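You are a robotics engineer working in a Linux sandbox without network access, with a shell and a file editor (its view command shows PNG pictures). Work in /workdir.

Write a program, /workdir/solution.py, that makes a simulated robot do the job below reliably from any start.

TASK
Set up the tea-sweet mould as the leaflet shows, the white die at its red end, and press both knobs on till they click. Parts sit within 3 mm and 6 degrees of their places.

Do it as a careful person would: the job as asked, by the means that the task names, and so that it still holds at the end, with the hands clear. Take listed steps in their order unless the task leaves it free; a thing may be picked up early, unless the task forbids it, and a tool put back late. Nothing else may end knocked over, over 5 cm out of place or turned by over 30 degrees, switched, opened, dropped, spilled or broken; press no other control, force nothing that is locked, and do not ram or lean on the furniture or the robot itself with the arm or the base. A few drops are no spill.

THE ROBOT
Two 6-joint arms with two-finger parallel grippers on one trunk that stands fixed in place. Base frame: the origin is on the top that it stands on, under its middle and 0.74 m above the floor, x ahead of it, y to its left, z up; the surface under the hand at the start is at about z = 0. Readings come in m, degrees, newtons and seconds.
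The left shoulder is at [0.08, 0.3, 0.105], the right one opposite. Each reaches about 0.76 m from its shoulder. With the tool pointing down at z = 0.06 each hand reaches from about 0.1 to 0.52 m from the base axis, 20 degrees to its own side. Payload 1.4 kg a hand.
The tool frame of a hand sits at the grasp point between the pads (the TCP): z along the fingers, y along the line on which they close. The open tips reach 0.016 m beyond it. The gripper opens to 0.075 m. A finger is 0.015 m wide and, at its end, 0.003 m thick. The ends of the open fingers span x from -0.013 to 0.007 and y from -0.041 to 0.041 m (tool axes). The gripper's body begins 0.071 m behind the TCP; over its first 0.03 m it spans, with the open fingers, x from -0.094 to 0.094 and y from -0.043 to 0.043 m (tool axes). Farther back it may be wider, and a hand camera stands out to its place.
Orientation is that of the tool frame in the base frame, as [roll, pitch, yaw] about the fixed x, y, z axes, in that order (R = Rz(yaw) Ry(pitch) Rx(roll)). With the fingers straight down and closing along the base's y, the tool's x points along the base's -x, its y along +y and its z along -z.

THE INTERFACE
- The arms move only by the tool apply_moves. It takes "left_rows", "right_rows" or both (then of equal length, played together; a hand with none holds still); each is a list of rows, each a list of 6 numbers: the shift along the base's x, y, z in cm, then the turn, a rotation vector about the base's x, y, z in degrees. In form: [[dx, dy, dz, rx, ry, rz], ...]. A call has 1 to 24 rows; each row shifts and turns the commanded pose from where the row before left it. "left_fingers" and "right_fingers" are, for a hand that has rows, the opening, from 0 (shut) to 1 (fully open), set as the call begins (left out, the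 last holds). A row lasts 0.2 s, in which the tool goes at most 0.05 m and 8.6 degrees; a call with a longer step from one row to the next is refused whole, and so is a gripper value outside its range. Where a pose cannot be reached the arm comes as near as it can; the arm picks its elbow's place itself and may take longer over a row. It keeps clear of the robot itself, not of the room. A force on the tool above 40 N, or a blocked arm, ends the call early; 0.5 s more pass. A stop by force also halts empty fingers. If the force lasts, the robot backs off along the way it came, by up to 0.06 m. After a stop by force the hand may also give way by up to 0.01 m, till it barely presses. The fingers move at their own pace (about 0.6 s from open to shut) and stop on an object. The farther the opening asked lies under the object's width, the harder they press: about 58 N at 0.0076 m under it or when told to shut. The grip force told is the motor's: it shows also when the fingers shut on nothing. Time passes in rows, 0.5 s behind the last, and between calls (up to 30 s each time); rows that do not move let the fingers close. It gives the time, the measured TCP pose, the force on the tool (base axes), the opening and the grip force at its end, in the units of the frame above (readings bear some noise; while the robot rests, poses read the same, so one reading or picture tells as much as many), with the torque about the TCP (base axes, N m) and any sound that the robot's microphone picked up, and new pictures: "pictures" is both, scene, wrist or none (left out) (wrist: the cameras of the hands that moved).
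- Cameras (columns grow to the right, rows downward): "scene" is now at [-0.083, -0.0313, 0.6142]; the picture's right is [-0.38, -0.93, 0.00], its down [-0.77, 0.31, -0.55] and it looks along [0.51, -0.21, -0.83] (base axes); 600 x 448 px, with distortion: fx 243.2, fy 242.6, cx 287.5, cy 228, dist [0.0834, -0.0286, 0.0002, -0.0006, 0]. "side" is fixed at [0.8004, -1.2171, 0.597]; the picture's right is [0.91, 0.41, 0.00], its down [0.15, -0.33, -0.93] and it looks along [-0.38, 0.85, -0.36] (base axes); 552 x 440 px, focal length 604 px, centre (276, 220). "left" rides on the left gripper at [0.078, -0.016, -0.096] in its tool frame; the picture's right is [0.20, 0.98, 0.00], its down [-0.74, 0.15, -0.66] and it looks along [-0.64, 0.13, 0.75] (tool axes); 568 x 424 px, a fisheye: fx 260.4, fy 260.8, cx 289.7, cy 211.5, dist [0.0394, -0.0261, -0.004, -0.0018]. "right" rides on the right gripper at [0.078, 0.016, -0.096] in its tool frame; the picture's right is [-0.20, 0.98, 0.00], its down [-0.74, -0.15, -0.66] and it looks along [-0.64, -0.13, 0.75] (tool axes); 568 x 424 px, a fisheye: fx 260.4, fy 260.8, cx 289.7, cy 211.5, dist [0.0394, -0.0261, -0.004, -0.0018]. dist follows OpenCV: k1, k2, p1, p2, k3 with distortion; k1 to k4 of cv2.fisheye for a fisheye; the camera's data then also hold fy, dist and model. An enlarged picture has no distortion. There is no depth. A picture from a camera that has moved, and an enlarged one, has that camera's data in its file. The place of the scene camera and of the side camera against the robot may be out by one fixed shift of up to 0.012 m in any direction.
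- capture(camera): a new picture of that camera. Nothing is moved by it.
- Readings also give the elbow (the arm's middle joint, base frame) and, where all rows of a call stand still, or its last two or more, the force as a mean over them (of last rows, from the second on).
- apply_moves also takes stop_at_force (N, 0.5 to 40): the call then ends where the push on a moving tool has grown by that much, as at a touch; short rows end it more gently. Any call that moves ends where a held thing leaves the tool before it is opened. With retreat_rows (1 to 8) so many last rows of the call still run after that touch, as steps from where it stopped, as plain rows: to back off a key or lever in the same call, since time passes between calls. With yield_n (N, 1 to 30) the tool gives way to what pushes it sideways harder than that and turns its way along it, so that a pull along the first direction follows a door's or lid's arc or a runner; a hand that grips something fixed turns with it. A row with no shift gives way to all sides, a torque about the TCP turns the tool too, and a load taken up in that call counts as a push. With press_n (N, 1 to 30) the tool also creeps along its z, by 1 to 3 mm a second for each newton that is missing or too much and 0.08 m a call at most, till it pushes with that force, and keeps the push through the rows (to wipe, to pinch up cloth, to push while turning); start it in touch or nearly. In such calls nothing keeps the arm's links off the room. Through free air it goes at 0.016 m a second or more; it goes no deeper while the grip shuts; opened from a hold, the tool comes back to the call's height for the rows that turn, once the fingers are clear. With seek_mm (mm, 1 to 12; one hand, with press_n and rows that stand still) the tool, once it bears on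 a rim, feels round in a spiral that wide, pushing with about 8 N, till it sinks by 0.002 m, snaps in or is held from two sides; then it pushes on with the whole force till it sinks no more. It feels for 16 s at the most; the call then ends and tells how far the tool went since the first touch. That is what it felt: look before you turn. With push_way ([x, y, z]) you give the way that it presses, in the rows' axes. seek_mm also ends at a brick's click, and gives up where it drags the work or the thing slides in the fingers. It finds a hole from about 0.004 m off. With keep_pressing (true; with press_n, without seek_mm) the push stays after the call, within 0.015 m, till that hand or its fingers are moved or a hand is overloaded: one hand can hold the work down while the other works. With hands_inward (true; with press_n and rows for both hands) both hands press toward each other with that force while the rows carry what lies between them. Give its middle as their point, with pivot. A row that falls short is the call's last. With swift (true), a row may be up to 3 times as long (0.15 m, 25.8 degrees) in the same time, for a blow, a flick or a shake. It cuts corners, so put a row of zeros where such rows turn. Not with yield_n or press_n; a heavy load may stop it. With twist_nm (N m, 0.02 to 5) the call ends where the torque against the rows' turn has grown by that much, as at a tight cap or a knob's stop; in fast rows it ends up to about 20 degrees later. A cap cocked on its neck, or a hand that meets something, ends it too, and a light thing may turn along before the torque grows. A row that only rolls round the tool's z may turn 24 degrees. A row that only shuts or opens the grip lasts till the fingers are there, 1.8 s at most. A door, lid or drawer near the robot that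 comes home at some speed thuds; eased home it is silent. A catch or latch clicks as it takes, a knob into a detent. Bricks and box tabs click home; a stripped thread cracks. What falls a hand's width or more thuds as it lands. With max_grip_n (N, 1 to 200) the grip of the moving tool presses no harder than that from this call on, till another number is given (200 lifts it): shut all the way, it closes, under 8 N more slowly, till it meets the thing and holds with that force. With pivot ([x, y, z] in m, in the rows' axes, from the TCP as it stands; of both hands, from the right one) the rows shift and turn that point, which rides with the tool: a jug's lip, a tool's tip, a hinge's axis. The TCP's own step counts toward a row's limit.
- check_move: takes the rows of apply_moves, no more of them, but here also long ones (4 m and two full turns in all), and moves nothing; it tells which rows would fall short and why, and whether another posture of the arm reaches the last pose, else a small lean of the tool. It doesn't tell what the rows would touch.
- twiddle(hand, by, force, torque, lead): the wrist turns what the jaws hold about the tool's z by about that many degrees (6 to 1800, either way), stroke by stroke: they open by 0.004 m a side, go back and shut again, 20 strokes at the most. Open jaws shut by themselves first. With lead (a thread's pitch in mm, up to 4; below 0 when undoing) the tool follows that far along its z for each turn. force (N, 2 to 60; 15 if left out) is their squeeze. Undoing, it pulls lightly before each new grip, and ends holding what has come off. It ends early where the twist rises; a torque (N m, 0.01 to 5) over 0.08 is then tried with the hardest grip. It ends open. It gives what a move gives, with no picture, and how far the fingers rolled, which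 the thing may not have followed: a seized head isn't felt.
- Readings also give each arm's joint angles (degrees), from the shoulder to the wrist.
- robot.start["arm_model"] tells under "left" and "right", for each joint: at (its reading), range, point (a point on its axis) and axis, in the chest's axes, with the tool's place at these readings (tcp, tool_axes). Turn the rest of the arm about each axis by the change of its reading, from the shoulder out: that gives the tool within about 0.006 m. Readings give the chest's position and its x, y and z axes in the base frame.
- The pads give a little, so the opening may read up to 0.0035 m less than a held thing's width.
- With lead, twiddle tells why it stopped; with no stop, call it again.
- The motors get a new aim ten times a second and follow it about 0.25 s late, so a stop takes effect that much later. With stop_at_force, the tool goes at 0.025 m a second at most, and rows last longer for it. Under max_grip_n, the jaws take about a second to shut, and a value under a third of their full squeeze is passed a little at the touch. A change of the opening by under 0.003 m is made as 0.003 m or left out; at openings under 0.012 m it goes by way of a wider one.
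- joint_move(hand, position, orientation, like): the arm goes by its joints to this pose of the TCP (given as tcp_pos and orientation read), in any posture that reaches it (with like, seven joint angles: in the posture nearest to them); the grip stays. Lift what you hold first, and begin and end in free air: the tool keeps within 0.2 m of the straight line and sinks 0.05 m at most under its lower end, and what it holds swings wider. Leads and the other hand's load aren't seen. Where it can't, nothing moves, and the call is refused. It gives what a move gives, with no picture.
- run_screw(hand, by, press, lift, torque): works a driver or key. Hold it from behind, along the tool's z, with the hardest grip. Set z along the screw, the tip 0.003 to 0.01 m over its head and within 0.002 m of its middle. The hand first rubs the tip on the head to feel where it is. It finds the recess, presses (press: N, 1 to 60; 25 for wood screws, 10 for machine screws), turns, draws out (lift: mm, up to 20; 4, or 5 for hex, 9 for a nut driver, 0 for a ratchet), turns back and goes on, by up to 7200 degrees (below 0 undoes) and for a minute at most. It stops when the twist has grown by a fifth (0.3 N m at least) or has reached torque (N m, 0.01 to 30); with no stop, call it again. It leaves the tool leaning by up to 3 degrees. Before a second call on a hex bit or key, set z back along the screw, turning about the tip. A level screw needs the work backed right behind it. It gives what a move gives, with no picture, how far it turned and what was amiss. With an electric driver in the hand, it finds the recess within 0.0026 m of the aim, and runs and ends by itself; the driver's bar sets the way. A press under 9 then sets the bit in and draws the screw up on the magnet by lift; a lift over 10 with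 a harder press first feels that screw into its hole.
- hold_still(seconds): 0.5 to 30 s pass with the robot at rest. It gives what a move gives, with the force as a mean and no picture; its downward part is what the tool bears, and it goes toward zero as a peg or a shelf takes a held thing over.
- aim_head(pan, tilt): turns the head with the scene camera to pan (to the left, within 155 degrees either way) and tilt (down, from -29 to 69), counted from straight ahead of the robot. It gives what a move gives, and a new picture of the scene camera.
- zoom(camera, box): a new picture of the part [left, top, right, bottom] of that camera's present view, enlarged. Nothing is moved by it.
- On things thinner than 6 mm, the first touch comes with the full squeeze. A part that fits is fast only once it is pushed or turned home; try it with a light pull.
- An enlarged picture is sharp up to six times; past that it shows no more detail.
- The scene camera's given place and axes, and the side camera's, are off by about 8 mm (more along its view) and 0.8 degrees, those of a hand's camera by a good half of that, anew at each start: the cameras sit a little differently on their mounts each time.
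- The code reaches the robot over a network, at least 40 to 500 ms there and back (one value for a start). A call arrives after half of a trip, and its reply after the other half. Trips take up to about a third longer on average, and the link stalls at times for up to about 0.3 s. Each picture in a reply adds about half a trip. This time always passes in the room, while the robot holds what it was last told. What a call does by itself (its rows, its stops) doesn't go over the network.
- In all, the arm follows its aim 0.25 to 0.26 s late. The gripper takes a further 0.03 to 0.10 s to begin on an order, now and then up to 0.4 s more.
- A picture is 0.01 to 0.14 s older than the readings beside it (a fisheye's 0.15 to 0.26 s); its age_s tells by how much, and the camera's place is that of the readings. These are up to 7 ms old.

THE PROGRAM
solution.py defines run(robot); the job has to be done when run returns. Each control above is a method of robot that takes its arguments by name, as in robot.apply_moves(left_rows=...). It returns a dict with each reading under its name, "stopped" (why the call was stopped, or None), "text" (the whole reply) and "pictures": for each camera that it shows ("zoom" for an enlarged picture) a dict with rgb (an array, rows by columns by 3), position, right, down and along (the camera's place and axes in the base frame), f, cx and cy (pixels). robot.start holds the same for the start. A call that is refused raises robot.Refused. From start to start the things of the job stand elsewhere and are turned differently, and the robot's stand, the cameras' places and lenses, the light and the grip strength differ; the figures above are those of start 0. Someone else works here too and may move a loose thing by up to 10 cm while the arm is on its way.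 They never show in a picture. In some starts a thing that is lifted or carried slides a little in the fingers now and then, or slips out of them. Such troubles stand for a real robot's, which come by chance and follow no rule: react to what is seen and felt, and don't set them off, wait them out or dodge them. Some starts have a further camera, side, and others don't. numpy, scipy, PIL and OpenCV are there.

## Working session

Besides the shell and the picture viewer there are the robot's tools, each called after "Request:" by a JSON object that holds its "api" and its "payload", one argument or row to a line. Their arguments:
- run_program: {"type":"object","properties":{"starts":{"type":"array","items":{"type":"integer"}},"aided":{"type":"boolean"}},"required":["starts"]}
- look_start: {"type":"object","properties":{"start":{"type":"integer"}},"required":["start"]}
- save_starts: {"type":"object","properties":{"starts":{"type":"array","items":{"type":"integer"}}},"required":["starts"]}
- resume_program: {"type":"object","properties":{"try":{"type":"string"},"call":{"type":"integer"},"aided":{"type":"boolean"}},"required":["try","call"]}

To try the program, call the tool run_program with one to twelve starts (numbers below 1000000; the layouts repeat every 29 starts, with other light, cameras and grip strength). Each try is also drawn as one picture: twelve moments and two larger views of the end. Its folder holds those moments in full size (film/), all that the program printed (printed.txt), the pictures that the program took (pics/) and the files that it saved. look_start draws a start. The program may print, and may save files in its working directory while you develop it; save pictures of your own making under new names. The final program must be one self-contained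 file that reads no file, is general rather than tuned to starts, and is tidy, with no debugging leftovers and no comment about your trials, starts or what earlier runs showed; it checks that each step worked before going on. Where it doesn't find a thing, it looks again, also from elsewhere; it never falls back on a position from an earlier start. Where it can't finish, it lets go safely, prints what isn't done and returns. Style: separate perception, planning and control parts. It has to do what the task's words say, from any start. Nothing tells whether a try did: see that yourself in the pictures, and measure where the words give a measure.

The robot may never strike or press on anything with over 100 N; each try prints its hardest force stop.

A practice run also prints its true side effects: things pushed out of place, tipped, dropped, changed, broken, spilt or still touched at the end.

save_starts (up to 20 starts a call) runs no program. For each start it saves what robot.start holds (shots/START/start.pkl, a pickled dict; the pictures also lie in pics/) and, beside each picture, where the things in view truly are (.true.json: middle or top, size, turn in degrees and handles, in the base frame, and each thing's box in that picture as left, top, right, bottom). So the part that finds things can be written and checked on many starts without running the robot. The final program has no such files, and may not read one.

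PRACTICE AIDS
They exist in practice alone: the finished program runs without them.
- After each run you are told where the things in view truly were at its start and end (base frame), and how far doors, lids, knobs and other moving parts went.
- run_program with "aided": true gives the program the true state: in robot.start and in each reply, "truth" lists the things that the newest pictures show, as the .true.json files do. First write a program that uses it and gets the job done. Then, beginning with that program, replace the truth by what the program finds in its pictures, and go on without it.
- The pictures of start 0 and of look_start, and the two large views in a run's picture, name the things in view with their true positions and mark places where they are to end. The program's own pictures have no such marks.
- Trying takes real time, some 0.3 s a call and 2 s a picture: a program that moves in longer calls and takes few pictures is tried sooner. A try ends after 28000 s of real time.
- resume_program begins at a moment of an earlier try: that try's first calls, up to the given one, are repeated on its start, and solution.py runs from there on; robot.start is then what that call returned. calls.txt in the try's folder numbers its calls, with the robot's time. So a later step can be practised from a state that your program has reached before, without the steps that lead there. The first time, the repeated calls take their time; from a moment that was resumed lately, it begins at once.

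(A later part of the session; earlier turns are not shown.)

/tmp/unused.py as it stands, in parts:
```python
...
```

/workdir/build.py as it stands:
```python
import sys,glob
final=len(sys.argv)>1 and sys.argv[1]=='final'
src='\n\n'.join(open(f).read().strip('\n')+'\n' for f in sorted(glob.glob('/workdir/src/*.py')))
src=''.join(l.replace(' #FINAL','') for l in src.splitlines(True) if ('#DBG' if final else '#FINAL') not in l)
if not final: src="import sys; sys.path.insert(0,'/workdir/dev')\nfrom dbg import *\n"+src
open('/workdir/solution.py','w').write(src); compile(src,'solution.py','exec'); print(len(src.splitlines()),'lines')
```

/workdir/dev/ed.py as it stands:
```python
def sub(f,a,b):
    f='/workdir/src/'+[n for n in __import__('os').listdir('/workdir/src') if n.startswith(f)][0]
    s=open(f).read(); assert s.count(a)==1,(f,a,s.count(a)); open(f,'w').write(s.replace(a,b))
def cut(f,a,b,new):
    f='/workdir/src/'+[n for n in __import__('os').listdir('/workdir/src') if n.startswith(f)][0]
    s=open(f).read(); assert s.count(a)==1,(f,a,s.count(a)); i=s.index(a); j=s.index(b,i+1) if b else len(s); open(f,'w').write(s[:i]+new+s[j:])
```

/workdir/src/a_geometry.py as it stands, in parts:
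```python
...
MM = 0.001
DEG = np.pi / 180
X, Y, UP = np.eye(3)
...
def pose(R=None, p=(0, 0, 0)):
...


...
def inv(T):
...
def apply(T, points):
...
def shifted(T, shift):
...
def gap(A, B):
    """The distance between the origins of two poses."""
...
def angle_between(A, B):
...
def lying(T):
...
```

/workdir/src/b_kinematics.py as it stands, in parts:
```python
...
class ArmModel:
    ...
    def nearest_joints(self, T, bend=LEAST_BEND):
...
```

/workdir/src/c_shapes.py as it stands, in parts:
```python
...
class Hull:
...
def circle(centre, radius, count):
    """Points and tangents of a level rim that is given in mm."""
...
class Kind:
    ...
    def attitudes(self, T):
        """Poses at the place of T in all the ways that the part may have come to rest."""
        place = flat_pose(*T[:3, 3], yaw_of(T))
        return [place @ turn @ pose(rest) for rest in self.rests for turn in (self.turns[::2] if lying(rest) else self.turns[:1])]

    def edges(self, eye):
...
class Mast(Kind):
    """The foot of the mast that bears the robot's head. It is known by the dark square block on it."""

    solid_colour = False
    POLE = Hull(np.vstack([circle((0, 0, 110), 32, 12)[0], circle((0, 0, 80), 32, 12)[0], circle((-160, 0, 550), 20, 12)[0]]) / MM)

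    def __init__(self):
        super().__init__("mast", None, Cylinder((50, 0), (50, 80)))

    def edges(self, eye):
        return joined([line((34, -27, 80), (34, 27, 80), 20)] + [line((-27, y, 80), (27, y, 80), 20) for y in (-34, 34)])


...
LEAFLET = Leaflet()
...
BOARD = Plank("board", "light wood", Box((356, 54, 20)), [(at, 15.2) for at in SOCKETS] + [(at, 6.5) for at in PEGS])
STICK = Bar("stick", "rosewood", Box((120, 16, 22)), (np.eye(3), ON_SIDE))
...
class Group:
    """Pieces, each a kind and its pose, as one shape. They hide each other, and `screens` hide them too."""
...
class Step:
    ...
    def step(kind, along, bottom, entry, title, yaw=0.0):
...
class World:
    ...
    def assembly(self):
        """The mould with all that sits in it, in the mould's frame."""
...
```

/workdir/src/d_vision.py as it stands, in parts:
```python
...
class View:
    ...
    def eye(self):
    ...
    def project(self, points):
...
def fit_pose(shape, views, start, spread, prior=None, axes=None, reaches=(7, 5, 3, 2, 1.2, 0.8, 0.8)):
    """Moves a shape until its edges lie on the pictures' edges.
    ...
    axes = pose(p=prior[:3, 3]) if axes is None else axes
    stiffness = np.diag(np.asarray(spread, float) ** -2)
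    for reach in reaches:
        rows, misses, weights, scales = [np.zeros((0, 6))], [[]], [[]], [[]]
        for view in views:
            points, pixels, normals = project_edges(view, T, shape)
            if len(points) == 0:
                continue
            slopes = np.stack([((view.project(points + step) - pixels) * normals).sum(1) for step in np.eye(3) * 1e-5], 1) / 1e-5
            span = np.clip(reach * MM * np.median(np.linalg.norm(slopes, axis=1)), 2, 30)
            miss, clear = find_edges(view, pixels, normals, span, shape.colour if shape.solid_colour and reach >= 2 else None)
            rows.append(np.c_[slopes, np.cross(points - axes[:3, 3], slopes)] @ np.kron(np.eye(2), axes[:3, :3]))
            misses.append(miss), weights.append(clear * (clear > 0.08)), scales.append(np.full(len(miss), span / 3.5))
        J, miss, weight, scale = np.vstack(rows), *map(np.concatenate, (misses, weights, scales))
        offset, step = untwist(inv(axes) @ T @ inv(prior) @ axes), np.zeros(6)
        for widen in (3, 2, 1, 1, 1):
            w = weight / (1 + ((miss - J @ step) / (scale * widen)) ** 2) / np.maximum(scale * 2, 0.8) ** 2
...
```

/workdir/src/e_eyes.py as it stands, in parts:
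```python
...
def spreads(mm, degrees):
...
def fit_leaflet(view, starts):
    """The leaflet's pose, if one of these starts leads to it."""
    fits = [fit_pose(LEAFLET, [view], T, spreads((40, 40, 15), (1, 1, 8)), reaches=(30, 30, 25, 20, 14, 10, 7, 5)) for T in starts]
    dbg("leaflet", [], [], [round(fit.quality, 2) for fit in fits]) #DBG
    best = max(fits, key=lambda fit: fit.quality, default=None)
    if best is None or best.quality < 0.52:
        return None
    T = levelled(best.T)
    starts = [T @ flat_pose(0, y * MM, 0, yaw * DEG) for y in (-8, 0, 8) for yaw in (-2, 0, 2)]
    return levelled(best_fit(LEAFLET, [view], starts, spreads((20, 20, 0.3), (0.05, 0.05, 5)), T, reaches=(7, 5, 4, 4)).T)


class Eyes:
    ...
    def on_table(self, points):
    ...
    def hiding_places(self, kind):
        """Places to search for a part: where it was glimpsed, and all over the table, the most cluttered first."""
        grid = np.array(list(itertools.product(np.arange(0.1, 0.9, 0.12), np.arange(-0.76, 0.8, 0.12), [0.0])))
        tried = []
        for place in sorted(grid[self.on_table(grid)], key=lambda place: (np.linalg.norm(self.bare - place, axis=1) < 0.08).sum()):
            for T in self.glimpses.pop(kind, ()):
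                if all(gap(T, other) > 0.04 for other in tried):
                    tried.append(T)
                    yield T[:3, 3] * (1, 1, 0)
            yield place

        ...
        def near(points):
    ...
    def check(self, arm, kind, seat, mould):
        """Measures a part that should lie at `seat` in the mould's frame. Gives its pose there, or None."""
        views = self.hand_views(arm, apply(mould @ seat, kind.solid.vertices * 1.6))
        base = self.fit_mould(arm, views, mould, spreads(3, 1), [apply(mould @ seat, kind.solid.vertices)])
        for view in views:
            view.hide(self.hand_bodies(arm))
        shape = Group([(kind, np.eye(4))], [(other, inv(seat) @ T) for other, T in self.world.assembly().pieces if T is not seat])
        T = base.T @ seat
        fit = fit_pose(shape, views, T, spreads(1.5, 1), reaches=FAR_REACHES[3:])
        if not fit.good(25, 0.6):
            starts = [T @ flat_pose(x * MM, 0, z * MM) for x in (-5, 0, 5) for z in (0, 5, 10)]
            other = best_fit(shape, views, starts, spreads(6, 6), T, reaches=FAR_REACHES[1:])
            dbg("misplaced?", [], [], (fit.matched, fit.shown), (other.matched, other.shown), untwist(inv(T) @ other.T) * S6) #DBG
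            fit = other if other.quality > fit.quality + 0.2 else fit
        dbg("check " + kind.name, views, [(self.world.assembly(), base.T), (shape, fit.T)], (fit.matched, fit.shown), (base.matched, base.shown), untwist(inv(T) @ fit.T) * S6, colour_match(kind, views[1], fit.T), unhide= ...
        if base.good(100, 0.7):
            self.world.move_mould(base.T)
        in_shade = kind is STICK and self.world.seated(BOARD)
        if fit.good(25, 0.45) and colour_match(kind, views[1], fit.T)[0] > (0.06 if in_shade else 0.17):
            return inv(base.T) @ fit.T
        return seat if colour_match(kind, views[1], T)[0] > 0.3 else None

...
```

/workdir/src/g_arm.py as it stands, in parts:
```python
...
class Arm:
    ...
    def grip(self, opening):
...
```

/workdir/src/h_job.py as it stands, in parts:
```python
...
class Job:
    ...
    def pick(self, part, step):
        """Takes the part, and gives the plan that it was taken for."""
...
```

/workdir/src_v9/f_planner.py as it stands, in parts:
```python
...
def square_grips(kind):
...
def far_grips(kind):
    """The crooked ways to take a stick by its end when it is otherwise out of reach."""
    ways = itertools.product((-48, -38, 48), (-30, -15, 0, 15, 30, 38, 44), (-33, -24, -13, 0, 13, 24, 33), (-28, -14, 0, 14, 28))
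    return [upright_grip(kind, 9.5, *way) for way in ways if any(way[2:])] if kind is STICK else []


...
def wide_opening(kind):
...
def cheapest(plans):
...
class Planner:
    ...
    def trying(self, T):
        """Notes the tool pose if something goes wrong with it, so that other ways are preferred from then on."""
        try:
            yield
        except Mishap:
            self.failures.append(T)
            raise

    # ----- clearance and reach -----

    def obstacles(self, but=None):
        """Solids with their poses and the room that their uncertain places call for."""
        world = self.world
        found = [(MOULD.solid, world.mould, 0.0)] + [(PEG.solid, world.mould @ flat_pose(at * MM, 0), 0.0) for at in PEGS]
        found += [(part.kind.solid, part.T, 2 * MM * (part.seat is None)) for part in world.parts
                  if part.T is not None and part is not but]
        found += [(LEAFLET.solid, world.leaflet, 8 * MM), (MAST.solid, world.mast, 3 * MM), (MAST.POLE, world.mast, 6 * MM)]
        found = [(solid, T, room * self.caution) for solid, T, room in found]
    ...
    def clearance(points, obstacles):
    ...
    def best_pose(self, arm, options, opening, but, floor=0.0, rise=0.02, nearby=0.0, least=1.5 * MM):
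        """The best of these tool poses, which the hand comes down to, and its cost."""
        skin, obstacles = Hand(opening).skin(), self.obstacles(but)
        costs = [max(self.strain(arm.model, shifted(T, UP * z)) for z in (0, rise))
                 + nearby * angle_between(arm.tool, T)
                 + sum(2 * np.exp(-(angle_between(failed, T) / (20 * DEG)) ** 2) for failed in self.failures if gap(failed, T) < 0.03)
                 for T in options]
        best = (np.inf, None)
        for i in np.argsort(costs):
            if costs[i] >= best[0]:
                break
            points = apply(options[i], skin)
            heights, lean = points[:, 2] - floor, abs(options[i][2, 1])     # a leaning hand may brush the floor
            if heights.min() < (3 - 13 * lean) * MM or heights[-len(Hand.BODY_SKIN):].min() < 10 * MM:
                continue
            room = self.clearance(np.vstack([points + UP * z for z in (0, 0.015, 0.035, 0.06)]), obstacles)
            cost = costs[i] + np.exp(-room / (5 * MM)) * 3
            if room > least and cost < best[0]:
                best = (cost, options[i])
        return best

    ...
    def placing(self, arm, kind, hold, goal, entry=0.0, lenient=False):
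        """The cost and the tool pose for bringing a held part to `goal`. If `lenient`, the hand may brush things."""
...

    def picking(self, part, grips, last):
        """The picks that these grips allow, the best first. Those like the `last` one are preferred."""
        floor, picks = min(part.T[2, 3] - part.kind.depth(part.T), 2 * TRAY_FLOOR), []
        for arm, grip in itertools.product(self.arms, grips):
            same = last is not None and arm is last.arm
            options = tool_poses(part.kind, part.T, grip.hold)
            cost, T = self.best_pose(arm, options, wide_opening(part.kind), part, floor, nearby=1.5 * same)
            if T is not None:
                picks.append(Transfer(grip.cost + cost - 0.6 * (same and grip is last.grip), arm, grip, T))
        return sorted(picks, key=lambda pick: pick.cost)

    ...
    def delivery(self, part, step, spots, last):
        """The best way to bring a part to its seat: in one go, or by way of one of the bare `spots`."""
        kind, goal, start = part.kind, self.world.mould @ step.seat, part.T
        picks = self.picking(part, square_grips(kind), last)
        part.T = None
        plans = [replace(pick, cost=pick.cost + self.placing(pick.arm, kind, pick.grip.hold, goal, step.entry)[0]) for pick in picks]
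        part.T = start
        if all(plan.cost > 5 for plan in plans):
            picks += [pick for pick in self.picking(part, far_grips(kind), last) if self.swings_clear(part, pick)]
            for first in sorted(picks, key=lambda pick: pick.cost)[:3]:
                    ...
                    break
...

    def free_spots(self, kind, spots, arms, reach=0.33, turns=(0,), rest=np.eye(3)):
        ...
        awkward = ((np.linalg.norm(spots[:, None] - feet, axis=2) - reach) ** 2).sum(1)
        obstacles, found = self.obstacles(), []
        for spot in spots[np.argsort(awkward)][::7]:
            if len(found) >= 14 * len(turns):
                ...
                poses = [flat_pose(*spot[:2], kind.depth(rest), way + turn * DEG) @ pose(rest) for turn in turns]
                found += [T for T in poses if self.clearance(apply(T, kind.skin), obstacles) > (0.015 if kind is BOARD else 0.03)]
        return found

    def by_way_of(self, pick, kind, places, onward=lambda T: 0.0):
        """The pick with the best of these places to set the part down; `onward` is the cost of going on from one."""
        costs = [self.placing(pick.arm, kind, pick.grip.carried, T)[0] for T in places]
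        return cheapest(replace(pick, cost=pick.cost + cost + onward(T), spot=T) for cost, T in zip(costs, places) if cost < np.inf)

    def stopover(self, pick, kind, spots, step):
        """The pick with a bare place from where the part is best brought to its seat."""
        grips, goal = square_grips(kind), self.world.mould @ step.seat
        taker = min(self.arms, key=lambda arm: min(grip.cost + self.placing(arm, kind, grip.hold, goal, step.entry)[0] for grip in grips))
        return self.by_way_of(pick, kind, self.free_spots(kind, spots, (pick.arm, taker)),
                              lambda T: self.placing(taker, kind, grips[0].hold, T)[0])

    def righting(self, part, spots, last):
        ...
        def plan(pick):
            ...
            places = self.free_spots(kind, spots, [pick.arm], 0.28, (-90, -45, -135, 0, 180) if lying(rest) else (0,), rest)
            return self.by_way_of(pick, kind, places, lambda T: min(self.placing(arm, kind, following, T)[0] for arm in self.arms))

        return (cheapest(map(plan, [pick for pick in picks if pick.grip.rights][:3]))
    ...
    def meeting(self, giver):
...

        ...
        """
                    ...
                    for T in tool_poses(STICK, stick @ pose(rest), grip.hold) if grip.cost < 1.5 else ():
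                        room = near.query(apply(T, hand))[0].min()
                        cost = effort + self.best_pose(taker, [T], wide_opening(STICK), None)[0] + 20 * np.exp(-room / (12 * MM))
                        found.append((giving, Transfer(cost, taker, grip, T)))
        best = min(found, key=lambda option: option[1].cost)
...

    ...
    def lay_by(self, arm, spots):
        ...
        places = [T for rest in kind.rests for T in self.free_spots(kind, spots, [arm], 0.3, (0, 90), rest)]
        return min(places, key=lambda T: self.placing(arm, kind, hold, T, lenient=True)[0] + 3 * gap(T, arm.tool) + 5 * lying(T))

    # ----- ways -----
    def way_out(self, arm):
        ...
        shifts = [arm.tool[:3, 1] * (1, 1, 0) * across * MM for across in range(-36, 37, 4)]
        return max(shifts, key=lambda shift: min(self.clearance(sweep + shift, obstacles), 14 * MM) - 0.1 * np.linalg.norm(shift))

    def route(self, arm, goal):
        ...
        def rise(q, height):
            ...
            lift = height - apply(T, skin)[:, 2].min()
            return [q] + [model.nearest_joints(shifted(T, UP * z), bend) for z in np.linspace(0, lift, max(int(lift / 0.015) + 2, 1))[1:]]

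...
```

```bash
cd /workdir; cat > /tmp/e.py <<'E'
from ed import *
sub('c_','''        return [place @ turn @ pose(rest) for rest in self.rests for turn in (self.turns[::2] if lying(rest) else self.turns[:1])]''',
'''        return [place @ turn @ pose(rest) for rest in self.rests
                for turn in (self.turns[::2] if lying(rest) else self.turns[:1])]''')
sub('c_','''    POLE = Hull(np.vstack([circle((0, 0, 110), 32, 12)[0], circle((0, 0, 80), 32, 12)[0], circle((-160, 0, 550), 20, 12)[0]]) / MM)''',
'''    POLE = Hull(np.vstack([circle((x, 0, z), radius, 12)[0] / MM
                           for x, z, radius in ((0, 110, 32), (0, 80, 32), (-160, 550, 20))]))''')
sub('d_','''            slopes = np.stack([((view.project(points + step) - pixels) * normals).sum(1) for step in np.eye(3) * 1e-5], 1) / 1e-5''',
'''            nudged = [view.project(points + step) for step in np.eye(3) * 1e-5]
            slopes = np.stack([((moved - pixels) * normals).sum(1) for moved in nudged], 1) / 1e-5''')
sub('e_','''    fits = [fit_pose(LEAFLET, [view], T, spreads((40, 40, 15), (1, 1, 8)), reaches=(30, 30, 25, 20, 14, 10, 7, 5)) for T in starts]''',
'''    spread, reaches = spreads((40, 40, 15), (1, 1, 8)), (30, 30, 25, 20, 14, 10, 7, 5)
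    fits = [fit_pose(LEAFLET, [view], T, spread, reaches=reaches) for T in starts]''')
sub('e_','''        tried = []
        for place in sorted(grid[self.on_table(grid)], key=lambda place: (np.linalg.norm(self.bare - place, axis=1) < 0.08).sum()):''',
'''        grid, tried = grid[self.on_table(grid)], []
        for place in sorted(grid, key=lambda place: (np.linalg.norm(self.bare - place, axis=1) < 0.08).sum()):''')
sub('e_','''        shape = Group([(kind, np.eye(4))], [(other, inv(seat) @ T) for other, T in self.world.assembly().pieces if T is not seat])
        T = base.T @ seat
''','''        screens = [(other, inv(seat) @ T) for other, T in self.world.assembly().pieces if T is not seat]
        shape, T = Group([(kind, np.eye(4))], screens), base.T @ seat
''')
sub('f_','''    ways = itertools.product((-48, -38, 48), (-30, -15, 0, 15, 30, 38, 44), (-33, -24, -13, 0, 13, 24, 33), (-28, -14, 0, 14, 28))
''','''    places, tilts = (-48, -38, 48), (-30, -15, 0, 15, 30, 38, 44)
    leans, skews = (-33, -24, -13, 0, 13, 24, 33), (-28, -14, 0, 14, 28)
    ways = itertools.product(places, tilts, leans, skews)
''')
sub('f_','''                 + nearby * angle_between(arm.tool, T)
                 + sum(2 * np.exp(-(angle_between(failed, T) / (20 * DEG)) ** 2) for failed in self.failures if gap(failed, T) < 0.03)
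                 for T in options]''','''                 + nearby * angle_between(arm.tool, T) + self.mistrust(T) for T in options]''')
sub('f_','''    # ----- clearance and reach -----
''','''    def mistrust(self, T):
        """The cost of a tool pose for being like those that failed."""
        turns = [angle_between(failed, T) for failed in self.failures if gap(failed, T) < 0.03]
        return sum(2 * np.exp(-(turn / (20 * DEG)) ** 2) for turn in turns)

    # ----- clearance and reach -----
''')
sub('f_','''        kind, goal, start = part.kind, self.world.mould @ step.seat, part.T
        picks = self.picking(part, square_grips(kind), last)
        part.T = None
        plans = [replace(pick, cost=pick.cost + self.placing(pick.arm, kind, pick.grip.hold, goal, step.entry)[0]) for pick in picks]
''','''        kind, start = part.kind, part.T
        picks = self.picking(part, square_grips(kind), last)
        part.T = None
        plans = [replace(pick, cost=pick.cost + self.seating(pick.arm, pick.grip, step)) for pick in picks]
''')
sub('f_','''    def picking(self, part, grips, last):''','''    def seating(self, arm, grip, step):
        """The cost of bringing the step's part to its seat in this grip."""
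        return self.placing(arm, step.kind, grip.hold, self.world.mould @ step.seat, step.entry)[0]

    def picking(self, part, grips, last):''')
sub('f_','''        grips, goal = square_grips(kind), self.world.mould @ step.seat
        taker = min(self.arms, key=lambda arm: min(grip.cost + self.placing(arm, kind, grip.hold, goal, step.entry)[0] for grip in grips))
''','''        grips = square_grips(kind)
        taker = min(self.arms, key=lambda arm: min(grip.cost + self.seating(arm, grip, step) for grip in grips))
''')
sub('f_','''        obstacles, found = self.obstacles(), []
        for spot in spots''','''        obstacles, room, found = self.obstacles(), 0.015 if kind is BOARD else 0.03, []
        for spot in spots''')
sub('f_','''obstacles) > (0.015 if kind is BOARD else 0.03)]''','''obstacles) > room]''')
sub('f_','''        return cheapest(replace(pick, cost=pick.cost + cost + onward(T), spot=T) for cost, T in zip(costs, places) if cost < np.inf)''',
'''        return cheapest(replace(pick, cost=pick.cost + cost + onward(T), spot=T)
                        for cost, T in zip(costs, places) if cost < np.inf)''')
sub('f_','''            return self.by_way_of(pick, kind, places, lambda T: min(self.placing(arm, kind, following, T)[0] for arm in self.arms))''',
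'''            return self.by_way_of(pick, kind, places,
                                  lambda T: min(self.placing(arm, kind, following, T)[0] for arm in self.arms))''')
sub('f_','''                        room = near.query(apply(T, hand))[0].min()
                        cost = effort + self.best_pose(taker, [T], wide_opening(STICK), None)[0] + 20 * np.exp(-room / (12 * MM))
''','''                        crowding = 20 * np.exp(-near.query(apply(T, hand))[0].min() / (12 * MM))
                        cost = effort + self.best_pose(taker, [T], wide_opening(STICK), None)[0] + crowding
''')
sub('f_','''        return min(places, key=lambda T: self.placing(arm, kind, hold, T, lenient=True)[0] + 3 * gap(T, arm.tool) + 5 * lying(T))''',
'''        return min(places, key=lambda T: self.placing(arm, kind, hold, T, lenient=True)[0]
                   + 3 * gap(T, arm.tool) + 5 * lying(T))''')
sub('f_','''        return max(shifts, key=lambda shift: min(self.clearance(sweep + shift, obstacles), 14 * MM) - 0.1 * np.linalg.norm(shift))''',
'''        rooms = [min(self.clearance(sweep + shift, obstacles), 14 * MM) for shift in shifts]
        return shifts[np.argmax(rooms - 0.1 * np.linalg.norm(shifts, axis=1))]''')
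sub('f_','''            return [q] + [model.nearest_joints(shifted(T, UP * z), bend) for z in np.linspace(0, lift, max(int(lift / 0.015) + 2, 1))[1:]]''',
'''            lifts = np.linspace(0, lift, max(int(lift / 0.015) + 2, 1))[1:]
            return [q] + [model.nearest_joints(shifted(T, UP * z), bend) for z in lifts]''')
E
cd dev; PYTHONPATH=. python /tmp/e.py; cd ..; python build.py; cat dev/rp.py; timeout 550 python dev/rp.py 035_start1019 > /tmp/rp.txt 2>&1; tail -5 /tmp/rp.txt | cut -c1-200; wc -l /tmp/rp.txt runs/035_start1019/dbg.txt; python build.py final; python /tmp/unused.py
```

```text
2428 lines
exec(open('/workdir/dev/env.py').read())
import shutil; shutil.rmtree('/workdir/v/dbg',ignore_errors=True)
try: run(Replay(sys.argv[1]))
except End: pass
[397 0s] reply: None ['heard: snap'] ['heard', 'truth']
[397 0s] press: 18 [4.0, 0.2, 17.8] snap [ 2.9   0.18  2.01  0.04  0.6  -0.08]
[401 0s] checkpoint: 0
TRUTH stick 2.1, stick 0.6, six-hole 1.0, knob 1.5, knob 0.5, white 1.5, yellow 0.7, green 0.9, pink 1.2, blue 0.7, black 0.3
The mould is set up.
  263 /tmp/rp.txt
  261 runs/035_start1019/dbg.txt
  524 total
2377 lines
unused arg edges eye
unused arg edges eye
```

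Request:
{"api": "run_program", "payload": {
  "starts": [300,301,303,304,305,306,310,314,315,318,319,320]
}}

```text
start 300: the program ran to its end; ended at 795 s after 363 calls; force stops 0; side effects: none; picture: runs/037_start300/film.png
truly, at the start (base frame, m): sweet mould base middle [0.272, -0.134, 0.038], turned -94.0 degrees; rest stick middle [0.493, -0.438, 0.011], turned 155.0 degrees; rest stick middle [0.334, -0.448, 0.018], turned 8.0 degrees; white flower die middle [0.34, 0.128, 0.027], turned -90.0 degrees; yellow flower die middle [0.278, 0.192, 0.027], turned -90.0 degrees; green flower die middle [0.51, 0.136, 0.02], turned -130.0 degrees; pink flower die middle [0.278, 0.128, 0.027], turned -90.0 degrees; blue flower die middle [0.49, 0.203, 0.02], turned -1.0 degrees; black flower die middle [0.34, 0.192, 0.027], turned -90.0 degrees; six-hole board middle [0.394, -0.129, 0.01], turned -92.0 degrees; wooden knob middle [0.176, -0.333, 0.013], turned -14.0 degrees; wooden knob middle [0.274, -0.489, 0.02], turned -82.0 degrees; die tray middle [0.34, 0.16, 0.006], turned -90.0 degrees; fittings tray middle [0.324, -0.449, 0.006], turned -82.0 degrees; tea-sweet mould leaflet middle [0.596, -0.139, 0.133], turned -98.0 degrees; eight-sided platter middle [0.582, -0.18, -0.173], turned -90.0 degrees
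truly, at the end (base frame, m): sweet mould base middle [0.272, -0.134, 0.038], turned -94.0 degrees; rest stick middle [0.264, -0.269, 0.033], turned -94.0 degrees; rest stick middle [0.281, 0.001, 0.033], turned 87.0 degrees; white flower die middle [0.279, -0.029, 0.036], turned -123.0 degrees; yellow flower die middle [0.276, -0.071, 0.036], turned -153.0 degrees; green flower die middle [0.273, -0.112, 0.036], turned -165.0 degrees; pink flower die middle [0.271, -0.154, 0.036], turned -94.0 degrees; blue flower die middle [0.268, -0.197, 0.036], turned -35.0 degrees; black flower die middle [0.266, -0.239, 0.036], turned -78.0 degrees; six-hole board middle [0.272, -0.134, 0.054], turned -94.0 degrees; wooden knob middle [0.282, 0.026, 0.078], turned -138.0 degrees; wooden knob middle [0.262, -0.293, 0.078], turned -37.0 degrees; fittings tray middle [0.324, -0.449, 0.006], turned -82.0 degrees; die tray middle [0.34, 0.16, 0.006], turned -90.0 degrees
The mould is set up.

start 301: the program ran to its end; ended at 837 s after 395 calls; force stops 0; side effects: none; picture: runs/037_start301/film.png
truly, at the start (base frame, m): sweet mould base middle [0.297, -0.135, 0.038], turned -92.0 degrees; rest stick middle [0.546, -0.421, 0.011], turned 106.0 degrees; rest stick middle [0.35, -0.44, 0.018], turned 0.0 degrees; white flower die middle [0.325, 0.133, 0.027], turned -93.0 degrees; yellow flower die middle [0.266, 0.199, 0.027], turned -93.0 degrees; green flower die middle [0.501, 0.139, 0.02], turned 176.0 degrees; pink flower die middle [0.263, 0.136, 0.027], turned -93.0 degrees; blue flower die middle [0.389, 0.194, 0.027], turned -93.0 degrees; black flower die middle [0.327, 0.197, 0.027], turned -93.0 degrees; six-hole board middle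 [0.416, -0.163, 0.01], turned -87.0 degrees; wooden knob middle [0.149, -0.334, 0.013], turned -87.0 degrees; wooden knob middle [0.285, -0.472, 0.02], turned -90.0 degrees; fittings tray middle [0.34, -0.44, 0.006], turned -90.0 degrees; die tray middle [0.326, 0.165, 0.006], turned -93.0 degrees
truly, at the end (base frame, m): sweet mould base middle [0.297, -0.135, 0.038], turned -92.0 degrees; rest stick middle [0.291, -0.27, 0.033], turned 87.0 degrees; rest stick middle [0.302, 0.0, 0.033], turned 88.0 degrees; white flower die middle [0.302, -0.03, 0.036], turned -125.0 degrees; yellow flower die middle [0.3, -0.071, 0.036], turned -142.0 degrees; green flower die middle [0.299, -0.114, 0.036], turned 143.0 degrees; pink flower die middle [0.297, -0.155, 0.036], turned -92.0 degrees; blue flower die middle [0.295, -0.198, 0.036], turned -141.0 degrees; black flower die middle [0.292, -0.24, 0.036], turned -80.0 degrees; six-hole board middle [0.298, -0.135, 0.054], turned -93.0 degrees; wooden knob middle [0.304, 0.025, 0.078], turned -89.0 degrees; wooden knob middle [0.29, -0.294, 0.078], turned -48.0 degrees; fittings tray middle [0.34, -0.44, 0.006], turned -90.0 degrees; die tray middle [0.326, 0.165, 0.006], turned -93.0 degrees
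truly, parts that move: brown mailer right front ear turns from 90 (shut) to 0 (open) degrees: -0 at the start, -0 to -0 on the way, -0 at the end; brown mailer front wall turns from 90 (shut) to 0 (open) degrees: 0 at the start, 0 to 0 on the way, 0 at the end; brown mailer left front ear turns from 90 (shut) to 0 (open) degrees: -0 at the start, -0 to -0 on the way, -0 at the end
The mould is set up.

start 303: the program ran to its end; ended at 799 s after 374 calls; force stops 0; side effects: none; picture: runs/037_start303/film.png
truly, at the start (base frame, m): sweet mould base middle [0.286, -0.14, 0.038], turned -91.0 degrees; rest stick middle [0.405, -0.44, 0.018], turned 0.0 degrees; rest stick middle [0.35, -0.44, 0.018], turned 0.0 degrees; white flower die middle [0.333, 0.129, 0.027], turned -102.0 degrees; yellow flower die middle [0.286, 0.204, 0.027], turned -102.0 degrees; green flower die middle [0.458, 0.091, 0.02], turned -175.0 degrees; pink flower die middle [0.273, 0.142, 0.027], turned -102.0 degrees; blue flower die middle [0.512, 0.245, 0.02], turned -13.0 degrees; black flower die middle [0.347, 0.191, 0.027], turned -102.0 degrees; six-hole board middle [0.398, -0.143, 0.01], turned -96.0 degrees; wooden knob middle [0.304, -0.378, 0.02], turned 78.0 degrees; wooden knob middle [0.285, -0.472, 0.02], turned -90.0 degrees; die tray middle [0.34, 0.16, 0.006], turned -102.0 degrees; fittings tray middle [0.34, -0.44, 0.006], turned -90.0 degrees; tea-sweet mould leaflet middle [0.606, -0.137, 0.133], turned -91.0 degrees
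truly, at the end (base frame, m): sweet mould base middle [0.286, -0.14, 0.038], turned -91.0 degrees; rest stick middle [0.285, -0.276, 0.033], turned 89.0 degrees; rest stick middle [0.288, -0.005, 0.033], turned 89.0 degrees; white flower die middle [0.288, -0.036, 0.036], turned -133.0 degrees; yellow flower die middle [0.287, -0.077, 0.036], turned -148.0 degrees; green flower die middle [0.287, -0.119, 0.036], turned 139.0 degrees; pink flower die middle [0.287, -0.161, 0.036], turned -103.0 degrees; blue flower die middle [0.285, -0.203, 0.036], turned -59.0 degrees; black flower die middle [0.285, -0.246, 0.036], turned -164.0 degrees; six-hole board middle [0.286, -0.141, 0.054], turned -91.0 degrees; wooden knob middle [0.288, 0.02, 0.078], turned 179.0 degrees; wooden knob middle [0.284, -0.3, 0.078], turned -62.0 degrees; fittings tray middle [0.339, -0.44, 0.006], turned -90.0 degrees
The mould is set up.

start 304: the program ran to its end; ended at 814 s after 376 calls; force stops 0; side effects: none; picture: runs/037_start304/film.png
truly, at the start (base frame, m): sweet mould base middle [0.289, -0.132, 0.038], turned -93.0 degrees; rest stick middle [0.412, -0.439, 0.018], turned -6.0 degrees; rest stick middle [0.358, -0.433, 0.018], turned -6.0 degrees; white flower die middle [0.335, 0.132, 0.027], turned -88.0 degrees; yellow flower die middle [0.271, 0.193, 0.027], turned -88.0 degrees; green flower die middle [0.528, 0.121, 0.02], turned 91.0 degrees; pink flower die middle [0.273, 0.129, 0.027], turned -88.0 degrees; blue flower die middle [0.519, 0.214, 0.02], turned 81.0 degrees; black flower die middle [0.333, 0.196, 0.027], turned -88.0 degrees; six-hole board middle [0.416, -0.137, 0.01], turned -87.0 degrees; wooden knob middle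 [0.296, -0.394, 0.02], turned -96.0 degrees; wooden knob middle [0.289, -0.458, 0.02], turned -96.0 degrees; die tray middle [0.334, 0.164, 0.006], turned -88.0 degrees; fittings tray middle [0.348, -0.432, 0.006], turned -96.0 degrees; tea-sweet mould leaflet middle [0.596, -0.149, 0.133], turned -98.0 degrees
truly, at the end (base frame, m): sweet mould base middle [0.289, -0.133, 0.038], turned -93.0 degrees; rest stick middle [0.282, -0.268, 0.033], turned 87.0 degrees; rest stick middle [0.296, 0.002, 0.033], turned 86.0 degrees; white flower die middle [0.295, -0.028, 0.036], turned -121.0 degrees; yellow flower die middle [0.293, -0.07, 0.036], turned -152.0 degrees; green flower die middle [0.29, -0.112, 0.036], turned 73.0 degrees; pink flower die middle [0.288, -0.153, 0.036], turned -92.0 degrees; blue flower die middle [0.286, -0.196, 0.036], turned 17.0 degrees; black flower die middle [0.283, -0.238, 0.036], turned -77.0 degrees; six-hole board middle [0.289, -0.133, 0.054], turned -93.0 degrees; wooden knob middle [0.298, 0.027, 0.078], turned -24.0 degrees; wooden knob middle [0.28, -0.292, 0.078], turned -70.0 degrees; fittings tray middle [0.348, -0.432, 0.006], turned -96.0 degrees; die tray middle [0.334, 0.164, 0.006], turned -88.0 degrees
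The mould is set up.

start 305: the program ran to its end; ended at 904 s after 398 calls; force stops 0; side effects: none; picture: runs/037_start305/film.png
truly, at the start (base frame, m): sweet mould base middle [0.273, -0.135, 0.038], turned -89.0 degrees; rest stick middle [0.404, -0.425, 0.018], turned 2.0 degrees; rest stick middle [0.349, -0.427, 0.018], turned 2.0 degrees; white flower die middle [0.335, 0.132, 0.027], turned -89.0 degrees; yellow flower die middle [0.271, 0.195, 0.027], turned -89.0 degrees; green flower die middle [0.487, 0.142, 0.02], turned -34.0 degrees; pink flower die middle [0.273, 0.131, 0.027], turned -89.0 degrees; blue flower die middle [0.395, 0.197, 0.027], turned -89.0 degrees; black flower die middle [0.333, 0.196, 0.027], turned -89.0 degrees; six-hole board middle [0.419, -0.119, 0.01], turned -90.0 degrees; wooden knob middle [0.18, -0.236, 0.013], turned -129.0 degrees; wooden knob middle [0.285, -0.462, 0.02], turned -88.0 degrees; die tray middle [0.334, 0.164, 0.006], turned -89.0 degrees; fittings tray middle [0.339, -0.427, 0.006], turned -88.0 degrees; tea-sweet mould leaflet middle [0.621, -0.175, 0.133], turned -90.0 degrees
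truly, at the end (base frame, m): sweet mould base middle [0.273, -0.135, 0.038], turned -89.0 degrees; rest stick middle [0.276, -0.271, 0.033], turned 91.0 degrees; rest stick middle [0.27, 0.0, 0.033], turned 91.0 degrees; white flower die middle [0.271, -0.031, 0.036], turned -118.0 degrees; yellow flower die middle [0.271, -0.072, 0.036], turned -148.0 degrees; green flower die middle [0.273, -0.114, 0.036], turned -49.0 degrees; pink flower die middle [0.273, -0.156, 0.036], turned -88.0 degrees; blue flower die middle [0.273, -0.198, 0.036], turned -147.0 degrees; black flower die middle [0.274, -0.24, 0.036], turned -177.0 degrees; six-hole board middle [0.272, -0.136, 0.054], turned -89.0 degrees; wooden knob middle [0.27, 0.025, 0.078], turned -157.0 degrees; wooden knob middle [0.275, -0.295, 0.078], turned -42.0 degrees; fittings tray middle [0.339, -0.427, 0.006], turned -88.0 degrees; die tray middle [0.334, 0.164, 0.006], turned -89.0 degrees
The mould is set up.

start 306: the program ran to its end; ended at 902 s after 379 calls; force stops 0; side effects: none; picture: runs/037_start306/film.png
truly, at the start (base frame, m): sweet mould base middle [0.234, -0.246, 0.038], turned -84.0 degrees; rest stick middle [0.355, -0.54, 0.018], turned 0.0 degrees; rest stick middle [0.3, -0.54, 0.018], turned 0.0 degrees; white flower die middle [0.281, 0.027, 0.027], turned -82.0 degrees; yellow flower die middle [0.211, 0.081, 0.027], turned -82.0 degrees; green flower die middle [0.421, 0.023, 0.02], turned -70.0 degrees; pink flower die middle [0.22, 0.018, 0.027], turned -82.0 degrees; blue flower die middle [0.334, 0.098, 0.027], turned -82.0 degrees; black flower die middle [0.272, 0.09, 0.027], turned -82.0 degrees; six-hole board middle [0.369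, -0.243, 0.01], turned -87.0 degrees; wooden knob middle [0.262, -0.478, 0.02], turned 19.0 degrees; wooden knob middle [0.417, -0.562, 0.013], turned 50.0 degrees; fittings tray middle [0.29, -0.54, 0.006], turned -90.0 degrees; die tray middle [0.277, 0.058, 0.006], turned -82.0 degrees
truly, at the end (base frame, m): sweet mould base middle [0.234, -0.246, 0.038], turned -84.0 degrees; rest stick middle [0.248, -0.381, 0.033], turned 96.0 degrees; rest stick middle [0.221, -0.112, 0.033], turned 95.0 degrees; white flower die middle [0.224, -0.141, 0.036], turned -62.0 degrees; yellow flower die middle [0.228, -0.183, 0.036], turned -167.0 degrees; green flower die middle [0.232, -0.226, 0.036], turned -50.0 degrees; pink flower die middle [0.236, -0.267, 0.036], turned 178.0 degrees; blue flower die middle [0.24, -0.309, 0.036], turned 179.0 degrees; black flower die middle [0.244, -0.35, 0.036], turned 148.0 degrees; six-hole board middle [0.234, -0.247, 0.054], turned -84.0 degrees; wooden knob middle [0.218, -0.087, 0.078], turned 129.0 degrees; wooden knob middle [0.249, -0.406, 0.078], turned 55.0 degrees; fittings tray middle [0.29, -0.539, 0.006], turned -90.0 degrees
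The mould is set up.

start 310: the program ran to its end; ended at 862 s after 364 calls; force stops 0; side effects: none; picture: runs/037_start310/film.png
truly, at the start (base frame, m): sweet mould base middle [0.279, -0.139, 0.038], turned -89.0 degrees; rest stick middle [0.386, -0.435, 0.018], turned -4.0 degrees; rest stick middle [0.316, -0.446, 0.018], turned 2.0 degrees; white flower die middle [0.329, 0.133, 0.027], turned -93.0 degrees; yellow flower die middle [0.27, 0.2, 0.027], turned -93.0 degrees; green flower die middle [0.487, 0.128, 0.02], turned -138.0 degrees; pink flower die middle [0.267, 0.136, 0.027], turned -93.0 degrees; blue flower die middle [0.411, 0.159, 0.027], turned -49.0 degrees; black flower die middle [0.332, 0.197, 0.027], turned -93.0 degrees; six-hole board middle [0.401, -0.151, 0.01], turned -89.0 degrees; wooden knob middle [0.251, -0.416, 0.02], turned -88.0 degrees; wooden knob middle [0.253, -0.48, 0.02], turned -88.0 degrees; die tray middle [0.33, 0.165, 0.006], turned -93.0 degrees; fittings tray middle [0.306, -0.447, 0.006], turned -88.0 degrees; tea-sweet mould leaflet middle [0.582, -0.164, 0.133], turned -82.0 degrees; short end board middle [0.305, -0.275, -0.318], turned -90.0 degrees
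truly, at the end (base frame, m): sweet mould base middle [0.279, -0.139, 0.038], turned -89.0 degrees; rest stick middle [0.281, -0.275, 0.033], turned 91.0 degrees; rest stick middle [0.276, -0.005, 0.033], turned 91.0 degrees; white flower die middle [0.278, -0.034, 0.036], turned -122.0 degrees; yellow flower die middle [0.278, -0.076, 0.036], turned -138.0 degrees; green flower die middle [0.278, -0.119, 0.036], turned 163.0 degrees; pink flower die middle [0.279, -0.161, 0.036], turned -92.0 degrees; blue flower die middle [0.28, -0.203, 0.036], turned -92.0 degrees; black flower die middle [0.28, -0.245, 0.036], turned -137.0 degrees; six-hole board middle [0.278, -0.14, 0.054], turned -89.0 degrees; wooden knob middle [0.277, 0.021, 0.078], turned 33.0 degrees; wooden knob middle [0.281, -0.299, 0.078], turned -42.0 degrees; fittings tray middle [0.306, -0.447, 0.006], turned -88.0 degrees; die tray middle [0.331, 0.165, 0.006], turned -93.0 degrees
truly, parts that move: brown mailer right inner wall turns from 90 (shut) to 0 (open) degrees: 0 at the start, 0 to 0 on the way, 0 at the end; brown mailer right outer wall turns from 90 (shut) to 0 (open) degrees: -0 at the start, -0 to -0 on the way, -0 at the end; brown mailer front wall turns from 90 (shut) to 0 (open) degrees: 0 at the start, 0 to 0 on the way, 0 at the end; brown mailer right front ear turns from 90 (shut) to 0 (open) degrees: -0 at the start, -0 to -0 on the way, -0 at the end
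The mould is set up.

start 314: the program ran to its end; ended at 959 s after 362 calls; force stops 0; side effects: none; picture: runs/037_start314/film.png
truly, at the start (base frame, m): sweet mould base middle [0.285, -0.152, 0.038], turned -89.0 degrees; rest stick middle [0.405, -0.44, 0.018], turned 0.0 degrees; rest stick middle [0.35, -0.44, 0.018], turned 0.0 degrees; white flower die middle [0.33, 0.13, 0.027], turned -93.0 degrees; yellow flower die middle [0.272, 0.198, 0.027], turned -93.0 degrees; green flower die middle [0.527, 0.183, 0.02], turned -43.0 degrees; pink flower die middle [0.268, 0.134, 0.027], turned -93.0 degrees; blue flower die middle [0.484, 0.264, 0.02], turned 18.0 degrees; black flower die middle [0.334, 0.194, 0.027], turned -93.0 degrees; six-hole board middle [0.406, -0.131, 0.01], turned -81.0 degrees; wooden knob middle [0.257, -0.387, 0.02], turned 158.0 degrees; wooden knob middle [0.285, -0.472, 0.02], turned -90.0 degrees; fittings tray middle [0.34, -0.44, 0.006], turned -90.0 degrees; die tray middle [0.332, 0.162, 0.006], turned -93.0 degrees; wooden press screw middle [0.228, -0.405, -0.316], turned 0.0 degrees
truly, at the end (base frame, m): sweet mould base middle [0.285, -0.152, 0.038], turned -89.0 degrees; rest stick middle [0.287, -0.286, 0.033], turned 91.0 degrees; rest stick middle [0.284, -0.016, 0.033], turned 91.0 degrees; white flower die middle [0.284, -0.047, 0.036], turned -124.0 degrees; yellow flower die middle [0.285, -0.088, 0.036], turned -138.0 degrees; green flower die middle [0.285, -0.131, 0.036], turned -88.0 degrees; pink flower die middle [0.286, -0.173, 0.036], turned -108.0 degrees; blue flower die middle [0.286, -0.214, 0.036], turned -57.0 degrees; black flower die middle [0.287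, -0.257, 0.036], turned -78.0 degrees; six-hole board middle [0.285, -0.152, 0.054], turned -89.0 degrees; wooden knob middle [0.283, 0.008, 0.078], turned -97.0 degrees; wooden knob middle [0.287, -0.312, 0.078], turned -44.0 degrees; fittings tray middle [0.341, -0.439, 0.006], turned -90.0 degrees; die tray middle [0.332, 0.162, 0.006], turned -93.0 degrees
truly, parts that move: brown mailer right inner wall turns from 90 (shut) to 0 (open) degrees: 0 at the start, 0 to 0 on the way, 0 at the end; brown mailer right outer wall turns from 90 (shut) to 0 (open) degrees: -0 at the start, -0 to -0 on the way, -0 at the end; brown mailer front wall turns from 90 (shut) to 0 (open) degrees: 0 at the start, 0 to 0 on the way, 0 at the end; brown mailer right front ear turns from 90 (shut) to 0 (open) degrees: -0 at the start, -0 to -0 on the way, -0 at the end
The mould is set up.

start 315: the program ran to its end; ended at 940 s after 395 calls; force stops 0; side effects: none; picture: runs/037_start315/film.png
truly, at the start (base frame, m): sweet mould base middle [0.281, -0.144, 0.038], turned -94.0 degrees; rest stick middle [0.405, -0.44, 0.018], turned 0.0 degrees; rest stick middle [0.35, -0.44, 0.018], turned 0.0 degrees; white flower die middle [0.34, 0.128, 0.027], turned -90.0 degrees; yellow flower die middle [0.278, 0.192, 0.027], turned -90.0 degrees; green flower die middle [0.531, 0.139, 0.02], turned 149.0 degrees; pink flower die middle [0.278, 0.128, 0.027], turned -90.0 degrees; blue flower die middle [0.479, 0.193, 0.02], turned -26.0 degrees; black flower die middle [0.34, 0.192, 0.027], turned -90.0 degrees; six-hole board middle [0.393, -0.157, 0.01], turned -85.0 degrees; wooden knob middle [0.178, -0.31, 0.013], turned 130.0 degrees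; wooden knob middle [0.285, -0.472, 0.02], turned -90.0 degrees; die tray middle [0.34, 0.16, 0.006], turned -90.0 degrees; fittings tray middle [0.34, -0.44, 0.006], turned -90.0 degrees; tea-sweet mould leaflet middle [0.582, -0.156, 0.133], turned -83.0 degrees
truly, at the end (base frame, m): sweet mould base middle [0.281, -0.144, 0.038], turned -94.0 degrees; rest stick middle [0.273, -0.279, 0.033], turned 87.0 degrees; rest stick middle [0.29, -0.01, 0.033], turned 86.0 degrees; white flower die middle [0.288, -0.039, 0.036], turned -124.0 degrees; yellow flower die middle [0.285, -0.081, 0.036], turned -153.0 degrees; green flower die middle [0.283, -0.123, 0.036], turned 85.0 degrees; pink flower die middle [0.28, -0.165, 0.036], turned -94.0 degrees; blue flower die middle [0.277, -0.206, 0.036], turned -59.0 degrees; black flower die middle [0.275, -0.249, 0.036], turned -79.0 degrees; six-hole board middle [0.281, -0.144, 0.054], turned -94.0 degrees; wooden knob middle [0.291, 0.016, 0.078], turned 156.0 degrees; wooden knob middle [0.271, -0.304, 0.078], turned -48.0 degrees; fittings tray middle [0.34, -0.44, 0.006], turned -90.0 degrees
The mould is set up.

start 318: the program ran to its end; ended at 879 s after 387 calls; force stops 0; side effects: none; picture: runs/037_start318/film.png
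truly, at the start (base frame, m): sweet mould base middle [0.287, -0.147, 0.038], turned -90.0 degrees; rest stick middle [0.397, -0.439, 0.018], turned 5.0 degrees; rest stick middle [0.342, -0.444, 0.018], turned 5.0 degrees; white flower die middle [0.34, 0.128, 0.027], turned -90.0 degrees; yellow flower die middle [0.278, 0.192, 0.027], turned -90.0 degrees; green flower die middle [0.426, 0.065, 0.02], turned 168.0 degrees; pink flower die middle [0.278, 0.128, 0.027], turned -90.0 degrees; blue flower die middle [0.538, 0.113, 0.02], turned -153.0 degrees; black flower die middle [0.34, 0.192, 0.027], turned -90.0 degrees; six-hole board middle [0.399, -0.149, 0.01], turned -82.0 degrees; wooden knob middle [0.267, -0.392, 0.02], turned 101.0 degrees; wooden knob middle [0.28, -0.481, 0.02], turned -85.0 degrees; die tray middle [0.34, 0.16, 0.006], turned -90.0 degrees; fittings tray middle [0.332, -0.445, 0.006], turned -85.0 degrees; tea-sweet mould leaflet middle [0.591, -0.145, 0.133], turned -92.0 degrees
truly, at the end (base frame, m): sweet mould base middle [0.287, -0.147, 0.038], turned -90.0 degrees; rest stick middle [0.287, -0.012, 0.033], turned 90.0 degrees; rest stick middle [0.287, -0.282, 0.033], turned 91.0 degrees; white flower die middle [0.287, -0.042, 0.036], turned -120.0 degrees; yellow flower die middle [0.287, -0.084, 0.036], turned -136.0 degrees; green flower die middle [0.288, -0.126, 0.036], turned -178.0 degrees; pink flower die middle [0.288, -0.168, 0.036], turned -90.0 degrees; blue flower die middle [0.288, -0.211, 0.036], turned -169.0 degrees; black flower die middle [0.288, -0.252, 0.036], turned -81.0 degrees; six-hole board middle [0.288, -0.148, 0.054], turned -90.0 degrees; wooden knob middle [0.287, 0.013, 0.078],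 turned -153.0 degrees; wooden knob middle [0.288, -0.307, 0.078], turned -40.0 degrees; fittings tray middle [0.332, -0.445, 0.006], turned -85.0 degrees
Trouble: the right arm was stopped: stopped in row 5 (right hand): the held thing left the tool; the commanded pose is now the measured one
The mould is set up.

start 319: the program ran to its end; ended at 824 s after 376 calls; force stops 0; side effects: none; picture: runs/037_start319/film.png
truly, at the start (base frame, m): sweet mould base middle [0.27, -0.15, 0.038], turned -94.0 degrees; rest stick middle [0.519, -0.445, 0.011], turned -50.0 degrees; rest stick middle [0.339, -0.449, 0.018], turned 2.0 degrees; white flower die middle [0.337, 0.134, 0.027], turned -91.0 degrees; yellow flower die middle [0.276, 0.199, 0.027], turned -91.0 degrees; green flower die middle [0.467, 0.05, 0.02], turned -44.0 degrees; pink flower die middle [0.275, 0.135, 0.027], turned -91.0 degrees; blue flower die middle [0.4, 0.197, 0.027], turned -91.0 degrees; black flower die middle [0.338, 0.198, 0.027], turned -91.0 degrees; six-hole board middle [0.37, -0.143, 0.01], turned -90.0 degrees; wooden knob middle [0.273, -0.42, 0.02], turned -88.0 degrees; wooden knob middle [0.275, -0.484, 0.02], turned -88.0 degrees; fittings tray middle [0.329, -0.449, 0.006], turned -88.0 degrees; die tray middle [0.337, 0.166, 0.006], turned -91.0 degrees; wooden press screw middle [0.228, -0.405, -0.316], turned 0.0 degrees
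truly, at the end (base frame, m): sweet mould base middle [0.27, -0.15, 0.038], turned -94.0 degrees; rest stick middle [0.26, -0.285, 0.033], turned 86.0 degrees; rest stick middle [0.279, -0.015, 0.033], turned 86.0 degrees; white flower die middle [0.278, -0.045, 0.036], turned -124.0 degrees; yellow flower die middle [0.275, -0.086, 0.036], turned -124.0 degrees; green flower die middle [0.272, -0.129, 0.036], turned -78.0 degrees; pink flower die middle [0.269, -0.17, 0.036], turned -94.0 degrees; blue flower die middle [0.267, -0.213, 0.036], turned -139.0 degrees; black flower die middle [0.264, -0.255, 0.036], turned -90.0 degrees; six-hole board middle [0.27, -0.149, 0.054], turned -94.0 degrees; wooden knob middle [0.281, 0.01, 0.078], turned 29.0 degrees; wooden knob middle [0.26, -0.309, 0.078], turned -46.0 degrees; fittings tray middle [0.329, -0.449, 0.006], turned -88.0 degrees
truly, parts that move: brown mailer right inner wall turns from 90 (shut) to 0 (open) degrees: 0 at the start, 0 to 0 on the way, 0 at the end; brown mailer right outer wall turns from 90 (shut) to 0 (open) degrees: -0 at the start, -0 to -0 on the way, -0 at the end; brown mailer front wall turns from 90 (shut) to 0 (open) degrees: 0 at the start, 0 to 0 on the way, 0 at the end; brown mailer right front ear turns from 90 (shut) to 0 (open) degrees: -0 at the start, -0 to -0 on the way, -0 at the end
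The mould is set up.

start 320: the program ran to its end; ended at 871 s after 373 calls; force stops 0; side effects: none; picture: runs/037_start320/film.png
truly, at the start (base frame, m): sweet mould base middle [0.293, -0.14, 0.038], turned -89.0 degrees; rest stick middle [0.452, -0.306, 0.011], turned 180.0 degrees; rest stick middle [0.318, -0.448, 0.018], turned 11.0 degrees; white flower die middle [0.334, 0.135, 0.027], turned -96.0 degrees; yellow flower die middle [0.279, 0.205, 0.027], turned -96.0 degrees; green flower die middle [0.486, 0.104, 0.02], turned -49.0 degrees; pink flower die middle [0.272, 0.142, 0.027], turned -96.0 degrees; blue flower die middle [0.589, 0.141, 0.02], turned 63.0 degrees; black flower die middle [0.341, 0.199, 0.027], turned -96.0 degrees; six-hole board middle [0.39, -0.14, 0.01], turned -90.0 degrees; wooden knob middle [0.248, -0.429, 0.02], turned -79.0 degrees; wooden knob middle [0.261, -0.492, 0.02], turned -79.0 degrees; die tray middle [0.337, 0.167, 0.006], turned -96.0 degrees; fittings tray middle [0.308, -0.45, 0.006], turned -79.0 degrees; tea-sweet mould leaflet middle [0.6, -0.175, 0.133], turned -97.0 degrees
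truly, at the end (base frame, m): sweet mould base middle [0.293, -0.14, 0.038], turned -89.0 degrees; rest stick middle [0.292, -0.005, 0.033], turned 90.0 degrees; rest stick middle [0.296, -0.276, 0.033], turned 91.0 degrees; white flower die middle [0.292, -0.035, 0.036], turned -126.0 degrees; yellow flower die middle [0.293, -0.078, 0.036], turned -141.0 degrees; green flower die middle [0.294, -0.12, 0.036], turned -79.0 degrees; pink flower die middle [0.294, -0.161, 0.036], turned -96.0 degrees; blue flower die middle [0.294, -0.204, 0.036], turned 19.0 degrees; black flower die middle [0.295, -0.245, 0.036], turned -141.0 degrees; six-hole board middle [0.293, -0.141, 0.054], turned -89.0 degrees; wooden knob middle [0.291, 0.02, 0.078], turned 42.0 degrees; wooden knob middle [0.295, -0.3, 0.078], turned -32.0 degrees; fittings tray middle [0.308, -0.45, 0.006], turned -79.0 degrees; die tray middle [0.337, 0.167, 0.006], turned -96.0 degrees
The mould is set up.
```

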